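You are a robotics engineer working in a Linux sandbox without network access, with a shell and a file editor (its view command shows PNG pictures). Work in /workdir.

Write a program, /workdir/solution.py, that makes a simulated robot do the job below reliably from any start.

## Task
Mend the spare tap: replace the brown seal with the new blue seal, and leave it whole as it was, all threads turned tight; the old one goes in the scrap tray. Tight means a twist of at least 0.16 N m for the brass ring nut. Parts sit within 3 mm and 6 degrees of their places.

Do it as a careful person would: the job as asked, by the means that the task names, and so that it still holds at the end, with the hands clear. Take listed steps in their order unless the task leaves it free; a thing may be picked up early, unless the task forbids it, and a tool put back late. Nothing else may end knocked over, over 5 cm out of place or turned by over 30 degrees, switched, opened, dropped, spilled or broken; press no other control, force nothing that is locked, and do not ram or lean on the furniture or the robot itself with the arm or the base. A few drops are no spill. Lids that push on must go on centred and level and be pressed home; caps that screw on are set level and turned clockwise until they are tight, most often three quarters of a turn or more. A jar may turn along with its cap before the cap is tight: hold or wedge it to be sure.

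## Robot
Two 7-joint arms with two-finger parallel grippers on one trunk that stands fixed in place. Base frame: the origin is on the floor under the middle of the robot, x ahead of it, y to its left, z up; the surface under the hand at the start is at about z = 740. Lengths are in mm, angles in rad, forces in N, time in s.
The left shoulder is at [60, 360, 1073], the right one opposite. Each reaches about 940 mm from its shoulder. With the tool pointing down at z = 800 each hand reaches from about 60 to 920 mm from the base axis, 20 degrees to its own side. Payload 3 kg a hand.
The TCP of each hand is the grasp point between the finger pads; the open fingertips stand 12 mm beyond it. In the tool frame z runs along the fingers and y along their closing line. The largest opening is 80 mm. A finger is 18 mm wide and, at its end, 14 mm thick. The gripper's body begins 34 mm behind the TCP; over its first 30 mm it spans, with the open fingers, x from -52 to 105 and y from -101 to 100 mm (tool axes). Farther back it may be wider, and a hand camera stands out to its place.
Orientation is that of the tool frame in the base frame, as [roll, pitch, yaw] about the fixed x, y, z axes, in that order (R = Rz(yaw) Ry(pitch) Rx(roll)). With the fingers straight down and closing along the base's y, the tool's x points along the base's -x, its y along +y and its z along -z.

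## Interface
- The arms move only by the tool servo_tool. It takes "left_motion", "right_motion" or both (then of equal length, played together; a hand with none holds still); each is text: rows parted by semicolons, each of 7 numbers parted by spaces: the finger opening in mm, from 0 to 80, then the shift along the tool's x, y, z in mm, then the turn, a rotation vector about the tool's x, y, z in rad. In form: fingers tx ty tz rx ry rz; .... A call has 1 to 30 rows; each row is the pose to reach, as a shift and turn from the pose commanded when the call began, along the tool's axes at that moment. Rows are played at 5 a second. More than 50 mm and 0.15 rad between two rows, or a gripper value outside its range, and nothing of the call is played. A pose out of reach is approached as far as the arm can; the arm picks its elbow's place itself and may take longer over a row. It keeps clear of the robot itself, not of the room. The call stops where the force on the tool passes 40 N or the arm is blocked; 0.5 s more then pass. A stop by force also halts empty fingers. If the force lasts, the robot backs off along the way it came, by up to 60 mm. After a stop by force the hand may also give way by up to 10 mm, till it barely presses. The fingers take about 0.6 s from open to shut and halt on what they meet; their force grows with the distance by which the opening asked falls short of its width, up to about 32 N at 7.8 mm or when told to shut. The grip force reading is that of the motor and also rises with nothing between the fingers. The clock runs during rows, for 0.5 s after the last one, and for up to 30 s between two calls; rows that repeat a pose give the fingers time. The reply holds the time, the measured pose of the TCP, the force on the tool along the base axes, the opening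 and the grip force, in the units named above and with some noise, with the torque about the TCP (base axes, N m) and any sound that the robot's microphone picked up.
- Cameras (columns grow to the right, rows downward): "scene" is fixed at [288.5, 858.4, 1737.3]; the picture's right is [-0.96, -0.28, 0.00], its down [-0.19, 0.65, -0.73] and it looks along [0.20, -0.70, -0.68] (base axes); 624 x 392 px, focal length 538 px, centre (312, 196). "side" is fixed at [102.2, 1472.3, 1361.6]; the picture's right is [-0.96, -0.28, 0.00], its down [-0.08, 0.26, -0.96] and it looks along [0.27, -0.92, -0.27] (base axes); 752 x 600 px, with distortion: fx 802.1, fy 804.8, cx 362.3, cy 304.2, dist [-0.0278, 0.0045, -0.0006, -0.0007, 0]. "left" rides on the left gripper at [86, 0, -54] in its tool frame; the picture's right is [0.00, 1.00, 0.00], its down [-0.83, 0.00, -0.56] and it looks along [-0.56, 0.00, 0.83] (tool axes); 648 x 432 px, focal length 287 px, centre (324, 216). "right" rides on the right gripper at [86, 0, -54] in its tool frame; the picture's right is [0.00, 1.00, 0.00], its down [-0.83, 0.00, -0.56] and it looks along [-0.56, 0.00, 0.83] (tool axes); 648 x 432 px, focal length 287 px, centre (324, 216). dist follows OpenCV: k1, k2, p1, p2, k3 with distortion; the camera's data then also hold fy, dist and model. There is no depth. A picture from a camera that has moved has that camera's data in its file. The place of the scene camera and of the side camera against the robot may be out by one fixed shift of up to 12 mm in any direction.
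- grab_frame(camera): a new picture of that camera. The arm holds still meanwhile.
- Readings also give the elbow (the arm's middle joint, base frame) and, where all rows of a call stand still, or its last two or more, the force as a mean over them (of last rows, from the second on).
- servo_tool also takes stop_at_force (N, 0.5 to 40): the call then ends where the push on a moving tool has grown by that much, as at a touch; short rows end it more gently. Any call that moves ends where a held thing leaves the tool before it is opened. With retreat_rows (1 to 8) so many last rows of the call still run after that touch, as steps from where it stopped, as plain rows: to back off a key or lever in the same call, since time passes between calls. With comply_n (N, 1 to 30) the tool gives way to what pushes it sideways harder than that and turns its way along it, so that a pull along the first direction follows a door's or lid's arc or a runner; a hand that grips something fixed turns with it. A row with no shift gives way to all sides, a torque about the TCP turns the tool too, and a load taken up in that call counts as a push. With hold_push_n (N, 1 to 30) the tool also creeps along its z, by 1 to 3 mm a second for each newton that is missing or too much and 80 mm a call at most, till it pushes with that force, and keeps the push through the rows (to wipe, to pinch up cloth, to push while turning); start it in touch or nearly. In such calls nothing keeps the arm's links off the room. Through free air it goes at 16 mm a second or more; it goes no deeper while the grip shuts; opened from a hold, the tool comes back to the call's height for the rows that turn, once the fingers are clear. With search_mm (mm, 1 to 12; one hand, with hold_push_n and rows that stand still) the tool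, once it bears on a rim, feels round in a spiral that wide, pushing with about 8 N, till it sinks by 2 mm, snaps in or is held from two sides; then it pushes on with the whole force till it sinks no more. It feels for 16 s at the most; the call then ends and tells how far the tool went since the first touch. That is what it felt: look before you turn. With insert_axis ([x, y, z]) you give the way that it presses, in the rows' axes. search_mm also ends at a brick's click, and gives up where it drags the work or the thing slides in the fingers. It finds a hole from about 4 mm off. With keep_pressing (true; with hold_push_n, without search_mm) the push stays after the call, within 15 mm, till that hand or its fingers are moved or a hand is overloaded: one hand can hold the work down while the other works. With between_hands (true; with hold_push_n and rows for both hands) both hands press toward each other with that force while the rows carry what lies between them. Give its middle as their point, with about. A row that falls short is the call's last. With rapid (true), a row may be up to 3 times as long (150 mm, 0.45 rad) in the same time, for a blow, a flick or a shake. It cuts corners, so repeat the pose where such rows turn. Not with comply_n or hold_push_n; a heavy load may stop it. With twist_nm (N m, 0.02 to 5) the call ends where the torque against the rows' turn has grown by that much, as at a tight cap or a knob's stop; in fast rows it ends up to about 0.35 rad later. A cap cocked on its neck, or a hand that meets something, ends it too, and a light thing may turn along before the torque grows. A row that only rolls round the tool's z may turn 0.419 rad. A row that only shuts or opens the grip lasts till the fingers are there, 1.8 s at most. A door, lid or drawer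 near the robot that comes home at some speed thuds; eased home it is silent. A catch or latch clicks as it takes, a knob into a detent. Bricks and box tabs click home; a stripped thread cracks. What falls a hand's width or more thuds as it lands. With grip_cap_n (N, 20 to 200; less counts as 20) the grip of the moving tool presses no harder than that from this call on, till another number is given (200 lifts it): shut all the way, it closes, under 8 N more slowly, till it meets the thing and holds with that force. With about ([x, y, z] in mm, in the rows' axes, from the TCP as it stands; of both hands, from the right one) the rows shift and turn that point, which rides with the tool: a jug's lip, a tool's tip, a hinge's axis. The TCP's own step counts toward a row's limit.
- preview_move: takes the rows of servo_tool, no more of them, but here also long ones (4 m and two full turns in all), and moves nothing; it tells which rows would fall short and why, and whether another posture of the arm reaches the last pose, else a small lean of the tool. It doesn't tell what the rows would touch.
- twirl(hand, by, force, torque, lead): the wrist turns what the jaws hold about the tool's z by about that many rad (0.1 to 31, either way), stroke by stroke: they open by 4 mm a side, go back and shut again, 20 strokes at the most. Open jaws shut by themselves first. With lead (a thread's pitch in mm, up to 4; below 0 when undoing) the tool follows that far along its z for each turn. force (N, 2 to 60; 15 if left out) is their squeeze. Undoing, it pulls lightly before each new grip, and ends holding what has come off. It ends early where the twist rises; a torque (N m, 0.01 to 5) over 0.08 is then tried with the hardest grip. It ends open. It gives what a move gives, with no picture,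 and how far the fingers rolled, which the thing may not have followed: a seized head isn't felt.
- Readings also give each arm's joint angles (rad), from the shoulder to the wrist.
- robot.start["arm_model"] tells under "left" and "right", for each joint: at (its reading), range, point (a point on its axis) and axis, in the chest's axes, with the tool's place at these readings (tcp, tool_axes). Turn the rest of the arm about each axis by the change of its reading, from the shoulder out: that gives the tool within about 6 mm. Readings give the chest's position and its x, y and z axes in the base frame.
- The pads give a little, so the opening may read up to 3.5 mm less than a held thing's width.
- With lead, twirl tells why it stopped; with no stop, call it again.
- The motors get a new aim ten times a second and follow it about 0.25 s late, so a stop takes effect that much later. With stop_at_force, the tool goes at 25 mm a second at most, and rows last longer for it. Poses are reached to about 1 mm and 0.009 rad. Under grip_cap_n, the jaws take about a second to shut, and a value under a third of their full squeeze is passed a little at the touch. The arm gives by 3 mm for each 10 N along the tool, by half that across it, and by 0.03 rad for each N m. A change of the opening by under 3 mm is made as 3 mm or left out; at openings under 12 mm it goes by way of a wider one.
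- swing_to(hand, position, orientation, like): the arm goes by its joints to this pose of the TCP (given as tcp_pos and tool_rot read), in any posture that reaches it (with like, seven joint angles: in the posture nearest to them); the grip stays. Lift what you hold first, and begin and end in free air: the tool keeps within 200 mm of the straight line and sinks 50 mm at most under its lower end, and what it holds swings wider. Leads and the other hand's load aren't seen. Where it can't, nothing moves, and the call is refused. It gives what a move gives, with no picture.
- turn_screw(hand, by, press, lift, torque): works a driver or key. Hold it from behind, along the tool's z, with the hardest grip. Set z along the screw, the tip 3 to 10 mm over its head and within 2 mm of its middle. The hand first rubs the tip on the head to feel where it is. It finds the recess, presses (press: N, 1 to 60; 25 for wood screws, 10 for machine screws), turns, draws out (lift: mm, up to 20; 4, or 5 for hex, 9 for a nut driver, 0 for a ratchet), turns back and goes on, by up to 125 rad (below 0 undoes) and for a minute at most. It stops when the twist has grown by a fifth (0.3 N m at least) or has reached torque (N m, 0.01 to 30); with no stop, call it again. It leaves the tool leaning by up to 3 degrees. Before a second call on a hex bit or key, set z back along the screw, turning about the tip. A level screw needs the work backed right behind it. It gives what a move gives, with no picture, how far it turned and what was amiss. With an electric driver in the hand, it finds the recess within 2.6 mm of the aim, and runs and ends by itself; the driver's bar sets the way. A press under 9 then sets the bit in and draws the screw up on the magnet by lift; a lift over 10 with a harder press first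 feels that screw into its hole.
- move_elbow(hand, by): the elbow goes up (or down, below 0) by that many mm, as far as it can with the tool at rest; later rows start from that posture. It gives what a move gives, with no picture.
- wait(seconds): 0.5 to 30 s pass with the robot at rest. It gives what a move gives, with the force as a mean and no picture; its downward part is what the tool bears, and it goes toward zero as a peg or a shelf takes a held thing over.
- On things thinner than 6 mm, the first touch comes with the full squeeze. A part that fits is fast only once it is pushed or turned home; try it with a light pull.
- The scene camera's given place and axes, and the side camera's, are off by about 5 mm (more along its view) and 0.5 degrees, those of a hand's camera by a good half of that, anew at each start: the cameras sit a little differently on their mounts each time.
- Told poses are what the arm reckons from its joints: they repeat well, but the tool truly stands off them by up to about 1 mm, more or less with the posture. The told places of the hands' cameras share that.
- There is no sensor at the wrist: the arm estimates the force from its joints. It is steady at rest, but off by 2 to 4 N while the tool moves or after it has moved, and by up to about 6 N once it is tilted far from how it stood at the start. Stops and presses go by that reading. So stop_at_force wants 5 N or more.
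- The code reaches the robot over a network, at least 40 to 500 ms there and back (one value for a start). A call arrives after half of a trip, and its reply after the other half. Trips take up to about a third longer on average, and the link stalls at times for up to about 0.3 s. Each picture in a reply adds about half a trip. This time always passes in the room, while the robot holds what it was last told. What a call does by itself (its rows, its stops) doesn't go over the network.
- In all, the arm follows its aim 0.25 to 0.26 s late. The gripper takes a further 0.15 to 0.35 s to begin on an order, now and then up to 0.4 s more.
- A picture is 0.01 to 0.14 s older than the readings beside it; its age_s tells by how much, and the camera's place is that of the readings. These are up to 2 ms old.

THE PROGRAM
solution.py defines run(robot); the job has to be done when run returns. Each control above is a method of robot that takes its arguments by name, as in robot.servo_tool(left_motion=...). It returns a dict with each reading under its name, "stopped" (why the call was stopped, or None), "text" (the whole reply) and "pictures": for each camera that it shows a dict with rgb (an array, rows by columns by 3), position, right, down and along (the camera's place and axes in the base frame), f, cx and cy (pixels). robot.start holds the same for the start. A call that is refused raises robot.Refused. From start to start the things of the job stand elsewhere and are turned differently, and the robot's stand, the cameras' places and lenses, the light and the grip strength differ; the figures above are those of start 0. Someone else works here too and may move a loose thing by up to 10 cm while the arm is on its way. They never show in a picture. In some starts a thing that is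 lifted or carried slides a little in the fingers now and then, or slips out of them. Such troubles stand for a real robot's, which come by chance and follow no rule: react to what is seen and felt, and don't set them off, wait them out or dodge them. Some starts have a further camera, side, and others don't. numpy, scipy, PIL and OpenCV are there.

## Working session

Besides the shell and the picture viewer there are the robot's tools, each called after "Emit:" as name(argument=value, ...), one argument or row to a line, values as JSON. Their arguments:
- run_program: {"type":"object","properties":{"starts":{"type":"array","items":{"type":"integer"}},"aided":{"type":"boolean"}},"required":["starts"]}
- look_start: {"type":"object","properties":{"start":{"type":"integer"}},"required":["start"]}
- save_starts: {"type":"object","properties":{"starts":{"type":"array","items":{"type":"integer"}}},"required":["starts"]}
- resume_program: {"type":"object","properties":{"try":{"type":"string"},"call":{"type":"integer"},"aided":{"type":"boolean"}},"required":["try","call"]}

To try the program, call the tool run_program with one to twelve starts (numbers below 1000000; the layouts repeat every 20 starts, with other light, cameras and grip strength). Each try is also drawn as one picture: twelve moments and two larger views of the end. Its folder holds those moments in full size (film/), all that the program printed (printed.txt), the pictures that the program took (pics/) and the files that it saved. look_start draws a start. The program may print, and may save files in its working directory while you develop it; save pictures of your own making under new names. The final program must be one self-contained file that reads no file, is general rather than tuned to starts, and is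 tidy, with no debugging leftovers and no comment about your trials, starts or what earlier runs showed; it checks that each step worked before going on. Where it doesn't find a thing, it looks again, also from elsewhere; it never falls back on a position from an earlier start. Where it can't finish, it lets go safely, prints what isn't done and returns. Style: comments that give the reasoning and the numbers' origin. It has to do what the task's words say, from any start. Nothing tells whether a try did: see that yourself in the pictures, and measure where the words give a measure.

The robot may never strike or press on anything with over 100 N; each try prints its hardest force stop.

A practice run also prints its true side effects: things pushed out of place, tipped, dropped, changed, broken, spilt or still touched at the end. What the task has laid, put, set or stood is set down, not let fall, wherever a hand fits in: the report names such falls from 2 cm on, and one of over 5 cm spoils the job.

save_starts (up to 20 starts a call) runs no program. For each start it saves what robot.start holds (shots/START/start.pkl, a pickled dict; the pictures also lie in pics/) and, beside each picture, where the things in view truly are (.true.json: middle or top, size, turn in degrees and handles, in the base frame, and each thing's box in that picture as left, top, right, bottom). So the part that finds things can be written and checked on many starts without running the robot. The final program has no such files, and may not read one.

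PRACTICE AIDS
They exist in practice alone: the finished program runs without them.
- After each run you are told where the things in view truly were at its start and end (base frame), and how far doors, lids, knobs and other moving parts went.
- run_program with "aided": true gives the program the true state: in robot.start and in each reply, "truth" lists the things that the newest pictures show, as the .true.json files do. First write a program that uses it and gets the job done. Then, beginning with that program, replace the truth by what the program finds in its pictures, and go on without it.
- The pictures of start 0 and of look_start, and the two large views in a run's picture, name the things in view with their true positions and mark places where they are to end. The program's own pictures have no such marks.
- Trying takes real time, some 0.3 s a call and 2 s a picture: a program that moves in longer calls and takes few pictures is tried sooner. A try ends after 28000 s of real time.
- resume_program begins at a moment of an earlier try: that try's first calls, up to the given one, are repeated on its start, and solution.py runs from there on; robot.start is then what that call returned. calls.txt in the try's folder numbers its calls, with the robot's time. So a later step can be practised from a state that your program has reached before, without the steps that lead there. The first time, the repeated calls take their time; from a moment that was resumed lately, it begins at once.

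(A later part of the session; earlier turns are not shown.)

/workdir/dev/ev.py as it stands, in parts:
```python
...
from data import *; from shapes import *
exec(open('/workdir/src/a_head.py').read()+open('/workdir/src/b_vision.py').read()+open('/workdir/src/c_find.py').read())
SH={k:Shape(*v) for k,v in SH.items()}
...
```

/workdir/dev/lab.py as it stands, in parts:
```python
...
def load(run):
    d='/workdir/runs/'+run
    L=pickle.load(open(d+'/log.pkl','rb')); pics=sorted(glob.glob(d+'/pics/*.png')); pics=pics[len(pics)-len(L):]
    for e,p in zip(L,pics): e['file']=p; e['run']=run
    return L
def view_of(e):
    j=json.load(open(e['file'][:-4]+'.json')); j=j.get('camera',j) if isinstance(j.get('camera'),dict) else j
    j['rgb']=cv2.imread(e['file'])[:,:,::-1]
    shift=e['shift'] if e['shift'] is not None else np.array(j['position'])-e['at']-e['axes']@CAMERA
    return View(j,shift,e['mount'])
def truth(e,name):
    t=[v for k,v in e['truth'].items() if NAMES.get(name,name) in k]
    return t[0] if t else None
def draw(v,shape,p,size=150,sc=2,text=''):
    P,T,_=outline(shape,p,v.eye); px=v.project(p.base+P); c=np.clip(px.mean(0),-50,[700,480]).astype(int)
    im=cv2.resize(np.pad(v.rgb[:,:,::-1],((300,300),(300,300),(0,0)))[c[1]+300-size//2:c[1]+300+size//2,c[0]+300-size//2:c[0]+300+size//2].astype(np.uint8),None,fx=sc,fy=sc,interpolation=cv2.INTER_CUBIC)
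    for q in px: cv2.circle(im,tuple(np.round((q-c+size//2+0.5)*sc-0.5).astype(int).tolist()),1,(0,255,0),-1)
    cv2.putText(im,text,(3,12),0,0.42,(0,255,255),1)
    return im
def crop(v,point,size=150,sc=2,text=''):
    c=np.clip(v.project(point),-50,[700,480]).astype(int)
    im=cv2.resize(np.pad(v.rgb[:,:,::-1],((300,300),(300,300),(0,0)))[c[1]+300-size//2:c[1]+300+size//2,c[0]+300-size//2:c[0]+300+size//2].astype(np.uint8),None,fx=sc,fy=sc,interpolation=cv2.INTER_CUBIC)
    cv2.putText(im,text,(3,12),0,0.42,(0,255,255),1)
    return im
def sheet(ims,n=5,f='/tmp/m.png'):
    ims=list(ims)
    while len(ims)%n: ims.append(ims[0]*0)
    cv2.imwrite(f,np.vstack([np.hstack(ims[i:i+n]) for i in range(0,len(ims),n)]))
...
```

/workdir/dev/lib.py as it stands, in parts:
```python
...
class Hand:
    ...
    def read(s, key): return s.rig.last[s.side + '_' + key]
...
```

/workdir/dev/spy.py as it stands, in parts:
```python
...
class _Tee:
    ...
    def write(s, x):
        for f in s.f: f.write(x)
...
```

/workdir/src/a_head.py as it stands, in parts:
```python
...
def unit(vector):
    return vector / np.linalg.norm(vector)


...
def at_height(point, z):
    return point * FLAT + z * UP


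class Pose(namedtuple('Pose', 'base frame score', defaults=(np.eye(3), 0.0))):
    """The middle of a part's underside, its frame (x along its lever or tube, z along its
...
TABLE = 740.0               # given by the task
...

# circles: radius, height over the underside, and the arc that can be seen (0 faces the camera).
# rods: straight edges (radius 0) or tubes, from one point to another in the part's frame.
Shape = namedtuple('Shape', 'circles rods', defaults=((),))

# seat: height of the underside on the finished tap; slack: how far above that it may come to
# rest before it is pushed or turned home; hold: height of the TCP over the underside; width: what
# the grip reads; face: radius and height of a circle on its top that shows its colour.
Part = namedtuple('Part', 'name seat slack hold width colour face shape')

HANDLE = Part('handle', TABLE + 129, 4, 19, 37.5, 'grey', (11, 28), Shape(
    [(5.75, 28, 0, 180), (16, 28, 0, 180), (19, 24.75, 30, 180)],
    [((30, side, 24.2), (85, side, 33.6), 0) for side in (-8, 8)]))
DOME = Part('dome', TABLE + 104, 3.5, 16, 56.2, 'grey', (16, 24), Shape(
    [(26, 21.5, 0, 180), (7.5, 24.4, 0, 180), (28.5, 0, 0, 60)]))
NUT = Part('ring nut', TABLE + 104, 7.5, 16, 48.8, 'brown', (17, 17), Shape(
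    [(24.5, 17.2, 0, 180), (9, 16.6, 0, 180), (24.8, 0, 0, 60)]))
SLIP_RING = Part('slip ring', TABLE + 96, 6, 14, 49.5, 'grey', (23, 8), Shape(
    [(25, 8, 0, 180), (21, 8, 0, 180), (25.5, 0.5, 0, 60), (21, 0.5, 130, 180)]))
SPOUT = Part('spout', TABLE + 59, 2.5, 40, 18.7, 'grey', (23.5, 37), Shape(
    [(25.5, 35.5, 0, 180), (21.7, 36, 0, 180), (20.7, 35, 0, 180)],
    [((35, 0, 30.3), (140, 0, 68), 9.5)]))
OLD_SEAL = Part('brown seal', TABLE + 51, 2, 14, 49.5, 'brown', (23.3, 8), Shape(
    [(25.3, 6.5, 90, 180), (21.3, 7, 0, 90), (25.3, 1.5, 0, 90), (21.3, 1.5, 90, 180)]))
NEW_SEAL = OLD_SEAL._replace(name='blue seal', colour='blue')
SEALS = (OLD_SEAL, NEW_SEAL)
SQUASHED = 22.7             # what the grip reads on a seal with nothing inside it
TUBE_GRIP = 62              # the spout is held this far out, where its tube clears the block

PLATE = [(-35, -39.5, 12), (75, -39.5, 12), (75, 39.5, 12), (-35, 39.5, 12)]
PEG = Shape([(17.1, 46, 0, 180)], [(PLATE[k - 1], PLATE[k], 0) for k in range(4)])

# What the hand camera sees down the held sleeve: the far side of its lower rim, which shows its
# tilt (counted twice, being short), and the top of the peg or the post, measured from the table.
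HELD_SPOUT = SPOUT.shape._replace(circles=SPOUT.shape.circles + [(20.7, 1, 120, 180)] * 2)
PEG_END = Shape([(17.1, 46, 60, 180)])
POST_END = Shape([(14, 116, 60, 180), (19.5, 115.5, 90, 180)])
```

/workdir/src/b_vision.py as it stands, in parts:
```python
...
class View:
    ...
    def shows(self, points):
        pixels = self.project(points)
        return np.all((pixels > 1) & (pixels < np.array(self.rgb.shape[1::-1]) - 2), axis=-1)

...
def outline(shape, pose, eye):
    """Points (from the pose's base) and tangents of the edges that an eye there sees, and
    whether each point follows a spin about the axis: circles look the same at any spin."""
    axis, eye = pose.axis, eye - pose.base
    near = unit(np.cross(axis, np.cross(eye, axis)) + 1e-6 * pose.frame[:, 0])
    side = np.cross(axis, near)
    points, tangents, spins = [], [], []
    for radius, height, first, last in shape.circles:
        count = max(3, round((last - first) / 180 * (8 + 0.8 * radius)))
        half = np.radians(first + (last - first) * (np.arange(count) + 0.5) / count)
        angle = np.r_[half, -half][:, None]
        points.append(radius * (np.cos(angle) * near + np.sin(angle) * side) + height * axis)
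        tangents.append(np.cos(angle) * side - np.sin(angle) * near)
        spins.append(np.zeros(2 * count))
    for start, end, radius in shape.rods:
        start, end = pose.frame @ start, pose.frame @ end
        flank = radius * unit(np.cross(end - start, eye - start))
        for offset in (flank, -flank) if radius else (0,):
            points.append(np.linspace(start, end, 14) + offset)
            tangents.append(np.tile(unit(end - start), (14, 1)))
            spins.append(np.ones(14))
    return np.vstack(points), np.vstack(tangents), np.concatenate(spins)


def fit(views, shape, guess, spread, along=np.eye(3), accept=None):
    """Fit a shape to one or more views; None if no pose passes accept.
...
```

```bash
cd /workdir && python - <<'E'
exec(open('/workdir/dev/lab.py').read())
ims=[]
L=load('048_start1')
for name,cond,size in (('dome',lambda t:t['tilt']>100,130),('ring nut',lambda t:60<t['tilt']<120,130),('ring nut',lambda t:t['tilt']>120,130),('spout',lambda t:t['centre'][2]<780,260)):
    es=[e for e in L if truth(e,name) and cond(truth(e,name)) and view_of(e).shows(np.array(truth(e,name)['centre']))]
    es=es[:5] if name!='spout' else [es[k] for k in (0,2,3,5,6)]
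    print(name,[(e['n'],truth(e,name)['centre'],truth(e,name)['tilt'],truth(e,name)['yaw']) for e in es][:2])
    es=(es+es)[:5]
    ims+=[crop(view_of(e),np.array(truth(e,name)['centre']),size,260/size,str(e['n'])) for e in es]
sheet(ims,5)
E
grep -n "drop/" runs/048_start1/trace.txt runs/048_start2/trace.txt | grep "fingers" | cut -c1-150 | tail
```

```text
dome [(107, [494.0, -261.0, 752.0], 180, -32.0), (109, [494.0, -261.0, 752.0], 180, -32.0)]
ring nut [(178, [494.0, -139.0, 765.0], 90, -90.0), (180, [494.0, -139.0, 765.0], 90, -90.0)]
ring nut [(200, [494.0, -139.0, 748.0], 180, -101.0), (202, [494.0, -139.0, 748.0], 180, -101.0)]
runs/048_start1/trace.txt:49:45 <lambda>/experiment/step/<lambda>/drop/fetch/pick_up/grasp/fingers r t78 [-150.2 -318.8  758.9] [89.9  0.  -0.1] F [-2
runs/048_start1/trace.txt:67:61 <lambda>/experiment/step/<lambda>/drop/fetch/pick_up/grasp/fingers r t109 [-150.6 -321.8  758.9] [90.2 -0.2  0.1] F [-
runs/048_start1/trace.txt:86:77 <lambda>/experiment/step/<lambda>/drop/fetch/pick_up/grasp/fingers r t136 [-149.6 -320.8  759.2] [89.   0.   0.1] F [-
runs/048_start1/trace.txt:255:229 <lambda>/experiment/step/<lambda>/drop/fetch/lift_spout/grasp/fingers r t470 [-53.   35.4 838.8] [145.7  -0.   -0.2]
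runs/048_start1/trace.txt:261:235 <lambda>/experiment/step/<lambda>/drop/fingers r t482 [-330.3 -250.3  795.3] [63.8  0.  -0.1] F [-2.   0.7 -1.8] Tz 
runs/048_start1/trace.txt:262:236 <lambda>/experiment/step/<lambda>/drop/fingers r t484 [-330.3 -250.3  795.3] [63.8  0.  -0.1] F [-2.   0.7 -1.8] Tz 
runs/048_start2/trace.txt:30:28 <lambda>/experiment/step/<lambda>/drop/fetch/draw_off/grasp/fingers r t47 [ -0.1   0.2 887.6] [89.6 -0.1  0.2] F [0.1 
runs/048_start2/trace.txt:578:500 <lambda>/experiment/step/<lambda>/drop/fetch/lift_spout/grasp/fingers r t856 [-51.4  36.5 838.8] [145.    0.    0.1]
runs/048_start2/trace.txt:584:506 <lambda>/experiment/step/<lambda>/drop/fingers r t866 [-330.  -249.8  889.6] [61.6 -0.  -0.1] F [-0.6 -0.7  2. ] Tz 
runs/048_start2/trace.txt:585:507 <lambda>/experiment/step/<lambda>/drop/fingers r t868 [-330.  -249.8  889.6] [61.6 -0.  -0.1] F [-0.7 -0.8  2.1] Tz Traceback (most recent call last):
  File "<stdin>", line 6, in <module>
IndexError: list index out of range
```

View /tmp/m.png

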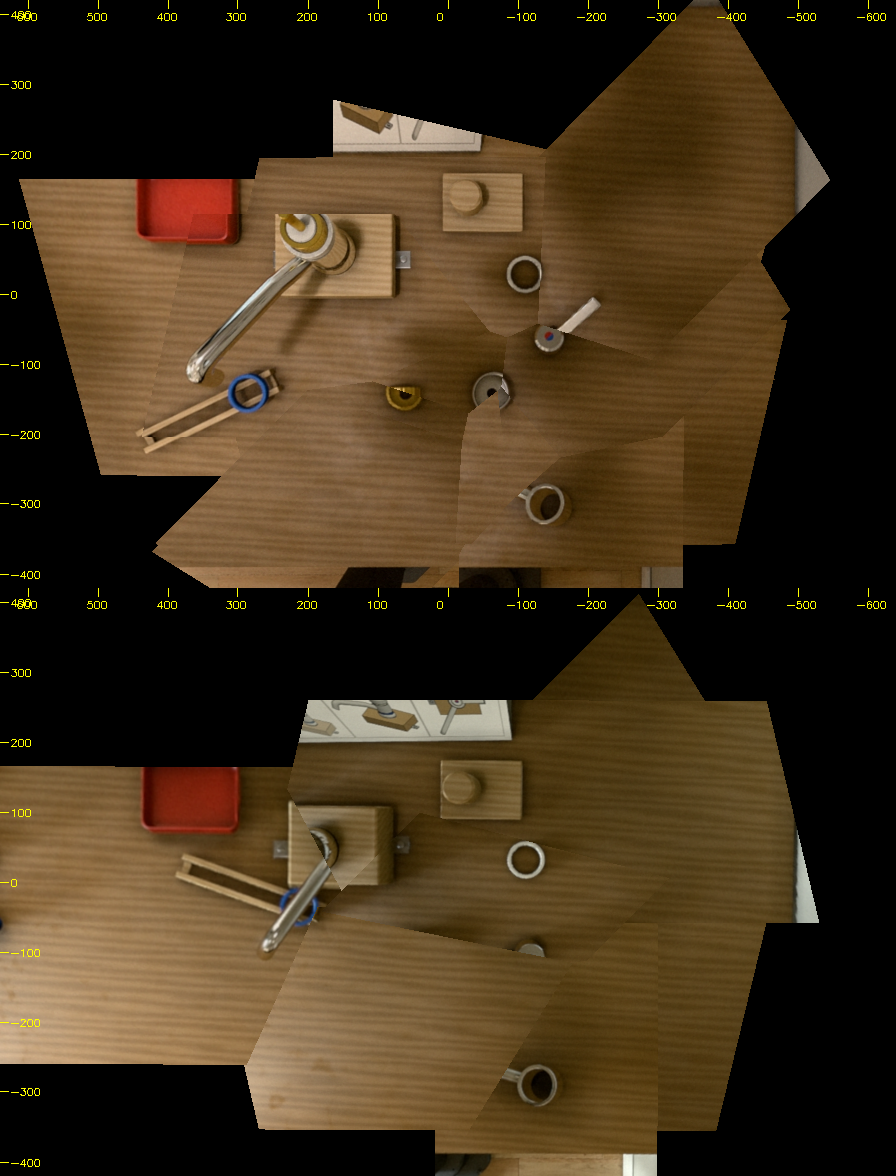

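```bash
cd /workdir && python - <<'E'
exec(open('/workdir/dev/lab.py').read())
ims=[]
L=load('048_start1')+load('048_start2')
for name,cond,size in (('dome',lambda t:t['tilt']>100,130),('ring nut',lambda t:60<t['tilt']<120,130),('ring nut',lambda t:t['tilt']>120,130),('spout',lambda t:t['centre'][2]<780,260)):
    es=[e for e in L if truth(e,name) and cond(truth(e,name)) and view_of(e).shows(np.array(truth(e,name)['centre']))]
    print(name,[(e['n'],truth(e,name)['centre'],truth(e,name)['tilt'],truth(e,name)['yaw']) for e in es][:2],len(es))
    es=(es*5)[:5]
    ims+=[crop(view_of(e),np.array(truth(e,name)['centre']),size,260/size,str(e['n'])) for e in es]
sheet(ims,5)
E
```

```text
dome [(107, [494.0, -261.0, 752.0], 180, -32.0), (109, [494.0, -261.0, 752.0], 180, -32.0)] 20
ring nut [(178, [494.0, -139.0, 765.0], 90, -90.0), (180, [494.0, -139.0, 765.0], 90, -90.0)] 7
ring nut [(200, [494.0, -139.0, 748.0], 180, -101.0), (202, [494.0, -139.0, 748.0], 180, -101.0)] 16
spout [(240, [368.0, -275.0, 765.0], 17, 64.0), (249, [368.0, -275.0, 765.0], 17, 64.0)] 10
```

View /tmp/m.png

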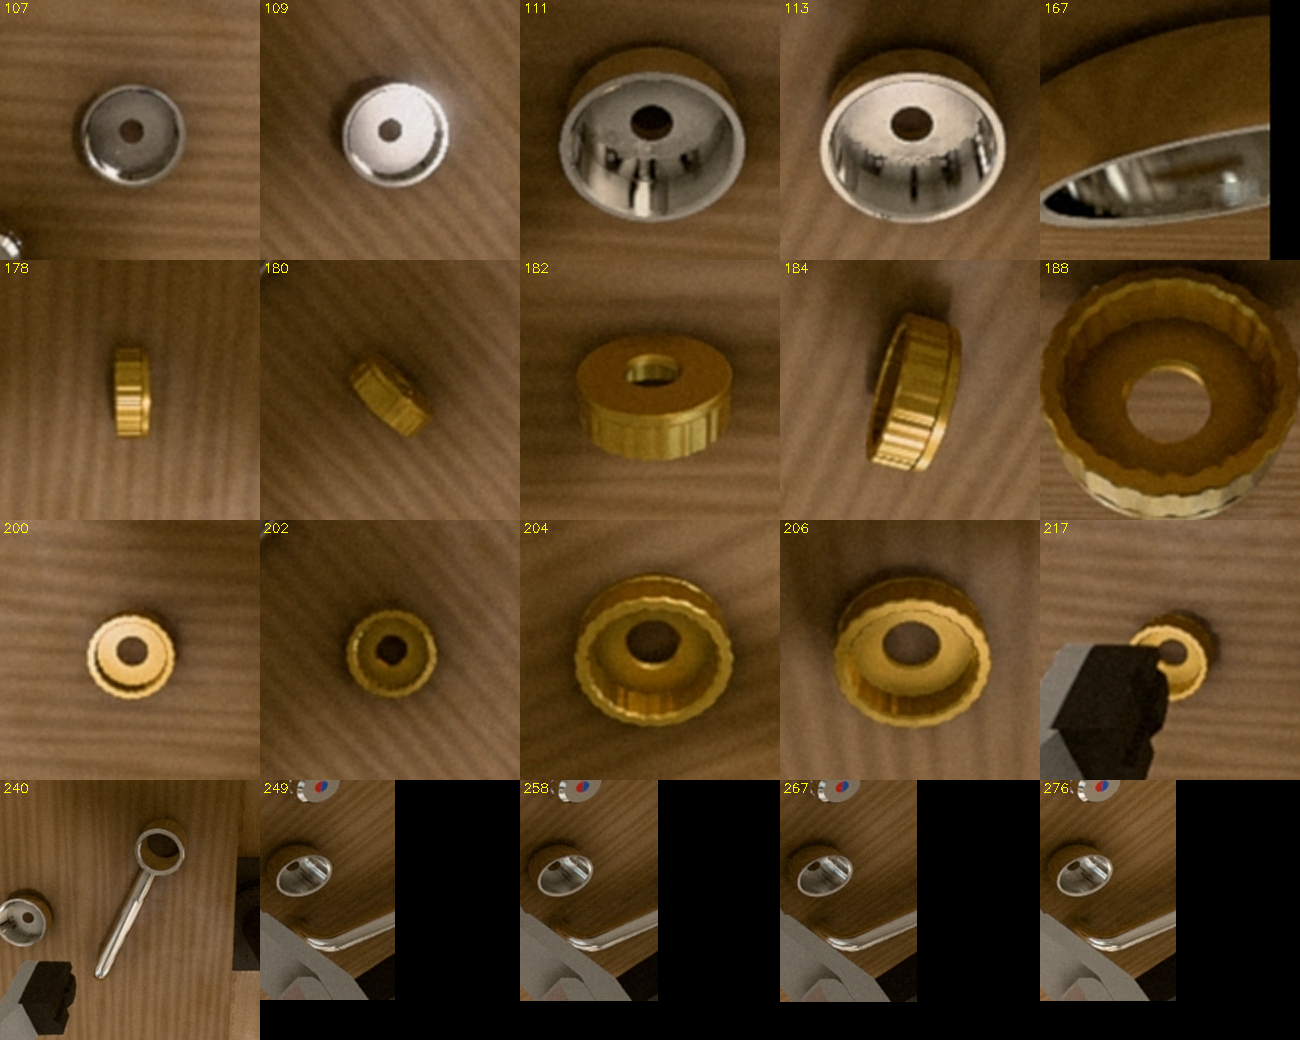

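```bash
cd /workdir && cp -r src src_v1 && python - <<'E'
p='src/a_head.py'; s=open(p).read()
a=s.index("# circles: radius"); b=s.index("SQUASHED = 22.7")
s=s[:a]+'''# circles: radius, height over the underside, and the arc that can be seen (0 faces the camera).
# rods: straight edges (radius 0) or tubes, from one point to another in the part's frame.
# below, beside: the shapes to go by when the camera does not look onto the top.
Shape = namedtuple('Shape', 'circles rods below beside', defaults=((), None, None))


def solid(above, below, radius, height, rods=()):
    """The looks of a cylinder that has these circles on its two ends."""
    rims = [(radius, 0, 0, 75), (radius, height, 0, 75)]
    flanks = (0, 0, 0), (0, 0, height), radius
    return Shape(above, rods, Shape(below, rods), Shape(rims, [flanks, *rods]))


# seat: height of the underside on the finished tap; slack: how far above that it may come to
# rest before it is pushed or turned home; hold: height of the TCP over the underside; width: what
# the grip reads; face: radius and height of a circle on its top that shows its colour; rests: the
# ways in which it can lie on a level face, as roll, pitch and height of its underside's middle.
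Part = namedtuple('Part', 'name seat slack hold width colour face shape rests',
                  defaults=([(0, 0, 0)],))

HANDLE = Part(
    'handle', TABLE + 129, 4, 19, 37.5, 'grey', (11, 28),
    solid([(5.75, 28, 0, 180), (16, 28, 0, 180), (19, 24.75, 30, 180)],
          [(19, 0, 0, 180), (4.8, 0, 0, 180)], 19, 27,
          [((30, side, 24.2), (85, side, 33.6), 0) for side in (-8, 8)]),
    [(0, 0, 0), (180, -5, 29), (90, 7, 19), (-90, 7, 19)])
DOME = Part(
    'dome', TABLE + 104, 3.5, 16, 56.2, 'grey', (16, 24),
    solid([(26, 21.5, 0, 180), (7.5, 24.4, 0, 180), (28.5, 0, 0, 60)],
          [(28.5, 0, 0, 180), (26, 0, 0, 180), (7.5, 21, 60, 180)], 28, 23),
    [(0, 0, 0), (180, 0, 24), (90, 0, 28)])
NUT = Part(
    'ring nut', TABLE + 104, 7.5, 16, 48.8, 'brown', (17, 17),
    solid([(24.5, 17.2, 0, 180), (9, 16.6, 0, 180), (24.8, 0, 0, 60)],
          [(24.8, 0, 0, 180), (20.5, 0, 0, 180), (9, 12, 0, 180)], 24.8, 17),
    [(0, 0, 0), (180, 0, 17), (90, 0, 24.8)])
SPOUT = Part(
    'spout', TABLE + 59, 2.5, 40, 18.7, 'grey', (23.5, 37),
    solid([(25.5, 35.5, 0, 180), (21.7, 36, 0, 180), (20.7, 35, 0, 180)],
          [(25.5, 0, 0, 180), (21, 0, 0, 180)], 25.5, 37, [((35, 0, 30.3), (140, 0, 68), 9.5)]),
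    [(0, 17, 7.5), (180, -14, 42), (90, 5, 25.5), (-90, 5, 25.5)])
SLIP_RING = Part('slip ring', TABLE + 96, 6, 14, 49.5, 'grey', (23, 8), Shape(
    [(25, 8, 0, 180), (21, 8, 0, 180), (25.5, 0.5, 0, 60), (21, 0.5, 130, 180)]))
OLD_SEAL = Part('brown seal', TABLE + 51, 2, 14, 49.5, 'brown', (23.3, 8), Shape(
    [(25.3, 6.5, 90, 180), (21.3, 7, 0, 90), (25.3, 1.5, 0, 90), (21.3, 1.5, 90, 180)]))
NEW_SEAL = OLD_SEAL._replace(name='blue seal', colour='blue')
SEALS = (OLD_SEAL, NEW_SEAL)
'''+s[b:]
open(p,'w').write(s)
p='src/b_vision.py'; s=open(p).read()
s=s.replace("""    axis, eye = pose.axis, eye - pose.base
""","""    axis, eye = pose.axis, eye - pose.base
    facing = unit(eye - axis * (shape.beside.circles[1][1] / 2 if shape.beside else 0)) @ axis
    if shape.beside and facing < 0.35:
        shape = shape.beside if facing > -0.35 else shape.below
""")
open(p,'w').write(s)
E
cat > dev/f1.py <<'E'
exec(open('/workdir/dev/lab.py').read())
def rest_pose(part,t,rest,heading=None):
    roll,pitch,height=rest
    fr=Rotation.from_euler('ZYX',[t['yaw'] if heading is None else heading,pitch,roll],degrees=True).as_matrix()
    off={'handle':[37.2,0,18.3],'spout':[78,0,41.5]}.get(part.name,[0,0,part.face[1]/2])
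    return Pose(at_height(np.array(t['centre'])-fr@off,TABLE+height),fr)
ABOUT_UP=np.roll(np.eye(3),1,axis=1)
if __name__=='__main__':
    ims=[]
    for run,part,cond,rest,head,ns in (('046_start9',HANDLE,175,1,None,(290,292,304,297,294)),('046_start13',HANDLE,90,2,None,(316,330,320,323,318)),('048_start1',DOME,180,1,None,(107,109,111,113,178)),('048_start1',NUT,90,2,-90,(178,180,182,184,188)),('048_start1',NUT,180,1,None,(200,202,204,206,215))):
        L={e['n']:e for e in load(run)}
        for n in ns:
            e=L[n]; v=view_of(e); t=truth(e,part.name); p=rest_pose(part,t,part.rests[rest],head)
            q=fit([v],part.shape,p,(0,3,3,3,0,0),ABOUT_UP)
            print(part.name,n,q.base-p.base,'%.2f'%q.score)
            ims.append(draw(v,part.shape,q._replace(),130,2,'%d %.2f'%(n,q.score)))
    sheet(ims,5)
E
python dev/f1.py
```

```text
handle 290 [-0.7 -0.9  0. ] 0.71
handle 292 [-0.9 -1.7 -0. ] 0.66
handle 304 [ 1.3 -0.2 -0. ] 0.80
handle 297 [-0.8 -0.5  0. ] 0.90
handle 294 [ 1. -1. -0.] 0.93
handle 316 [-2.8  0.9  0. ] 0.51
handle 330 [-0.7  0.1  0. ] 0.38
handle 320 [0.5 1.4 0. ] 0.48
handle 323 [ 0.2  0.7 -0. ] 0.15
handle 318 [1.1 0.7 0. ] 0.48
dome 107 [-0.2 -0.4 -0. ] 0.79
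dome 109 [ 0.1 -0.3  0. ] 0.77
dome 111 [-0.2 -0.1  0. ] 0.74
dome 113 [-0.2  0.1  0. ] 0.78
dome 178 [0.5 0.5 0. ] 0.86
ring nut 178 [ 0.4  0.6 -0. ] 0.55
ring nut 180 [ 0.7  0.7 -0. ] 0.53
ring nut 182 [ 0.4  0.6 -0. ] 0.49
ring nut 184 [0.2 1.  0. ] 0.63
ring nut 188 [-0.4  0.5  0. ] 0.58
ring nut 200 [-1.1  0.3  0. ] 0.82
ring nut 202 [-0.2 -0.3  0. ] 0.81
ring nut 204 [-0.5  0.8  0. ] 0.79
ring nut 206 [-0.2  0.1  0. ] 0.70Traceback (most recent call last):
  File "/workdir/dev/f1.py", line 13, in <module>
    e=L[n]; v=view_of(e); t=truth(e,part.name); p=rest_pose(part,t,part.rests[rest],head)
      ~^^^
KeyError: 215
```

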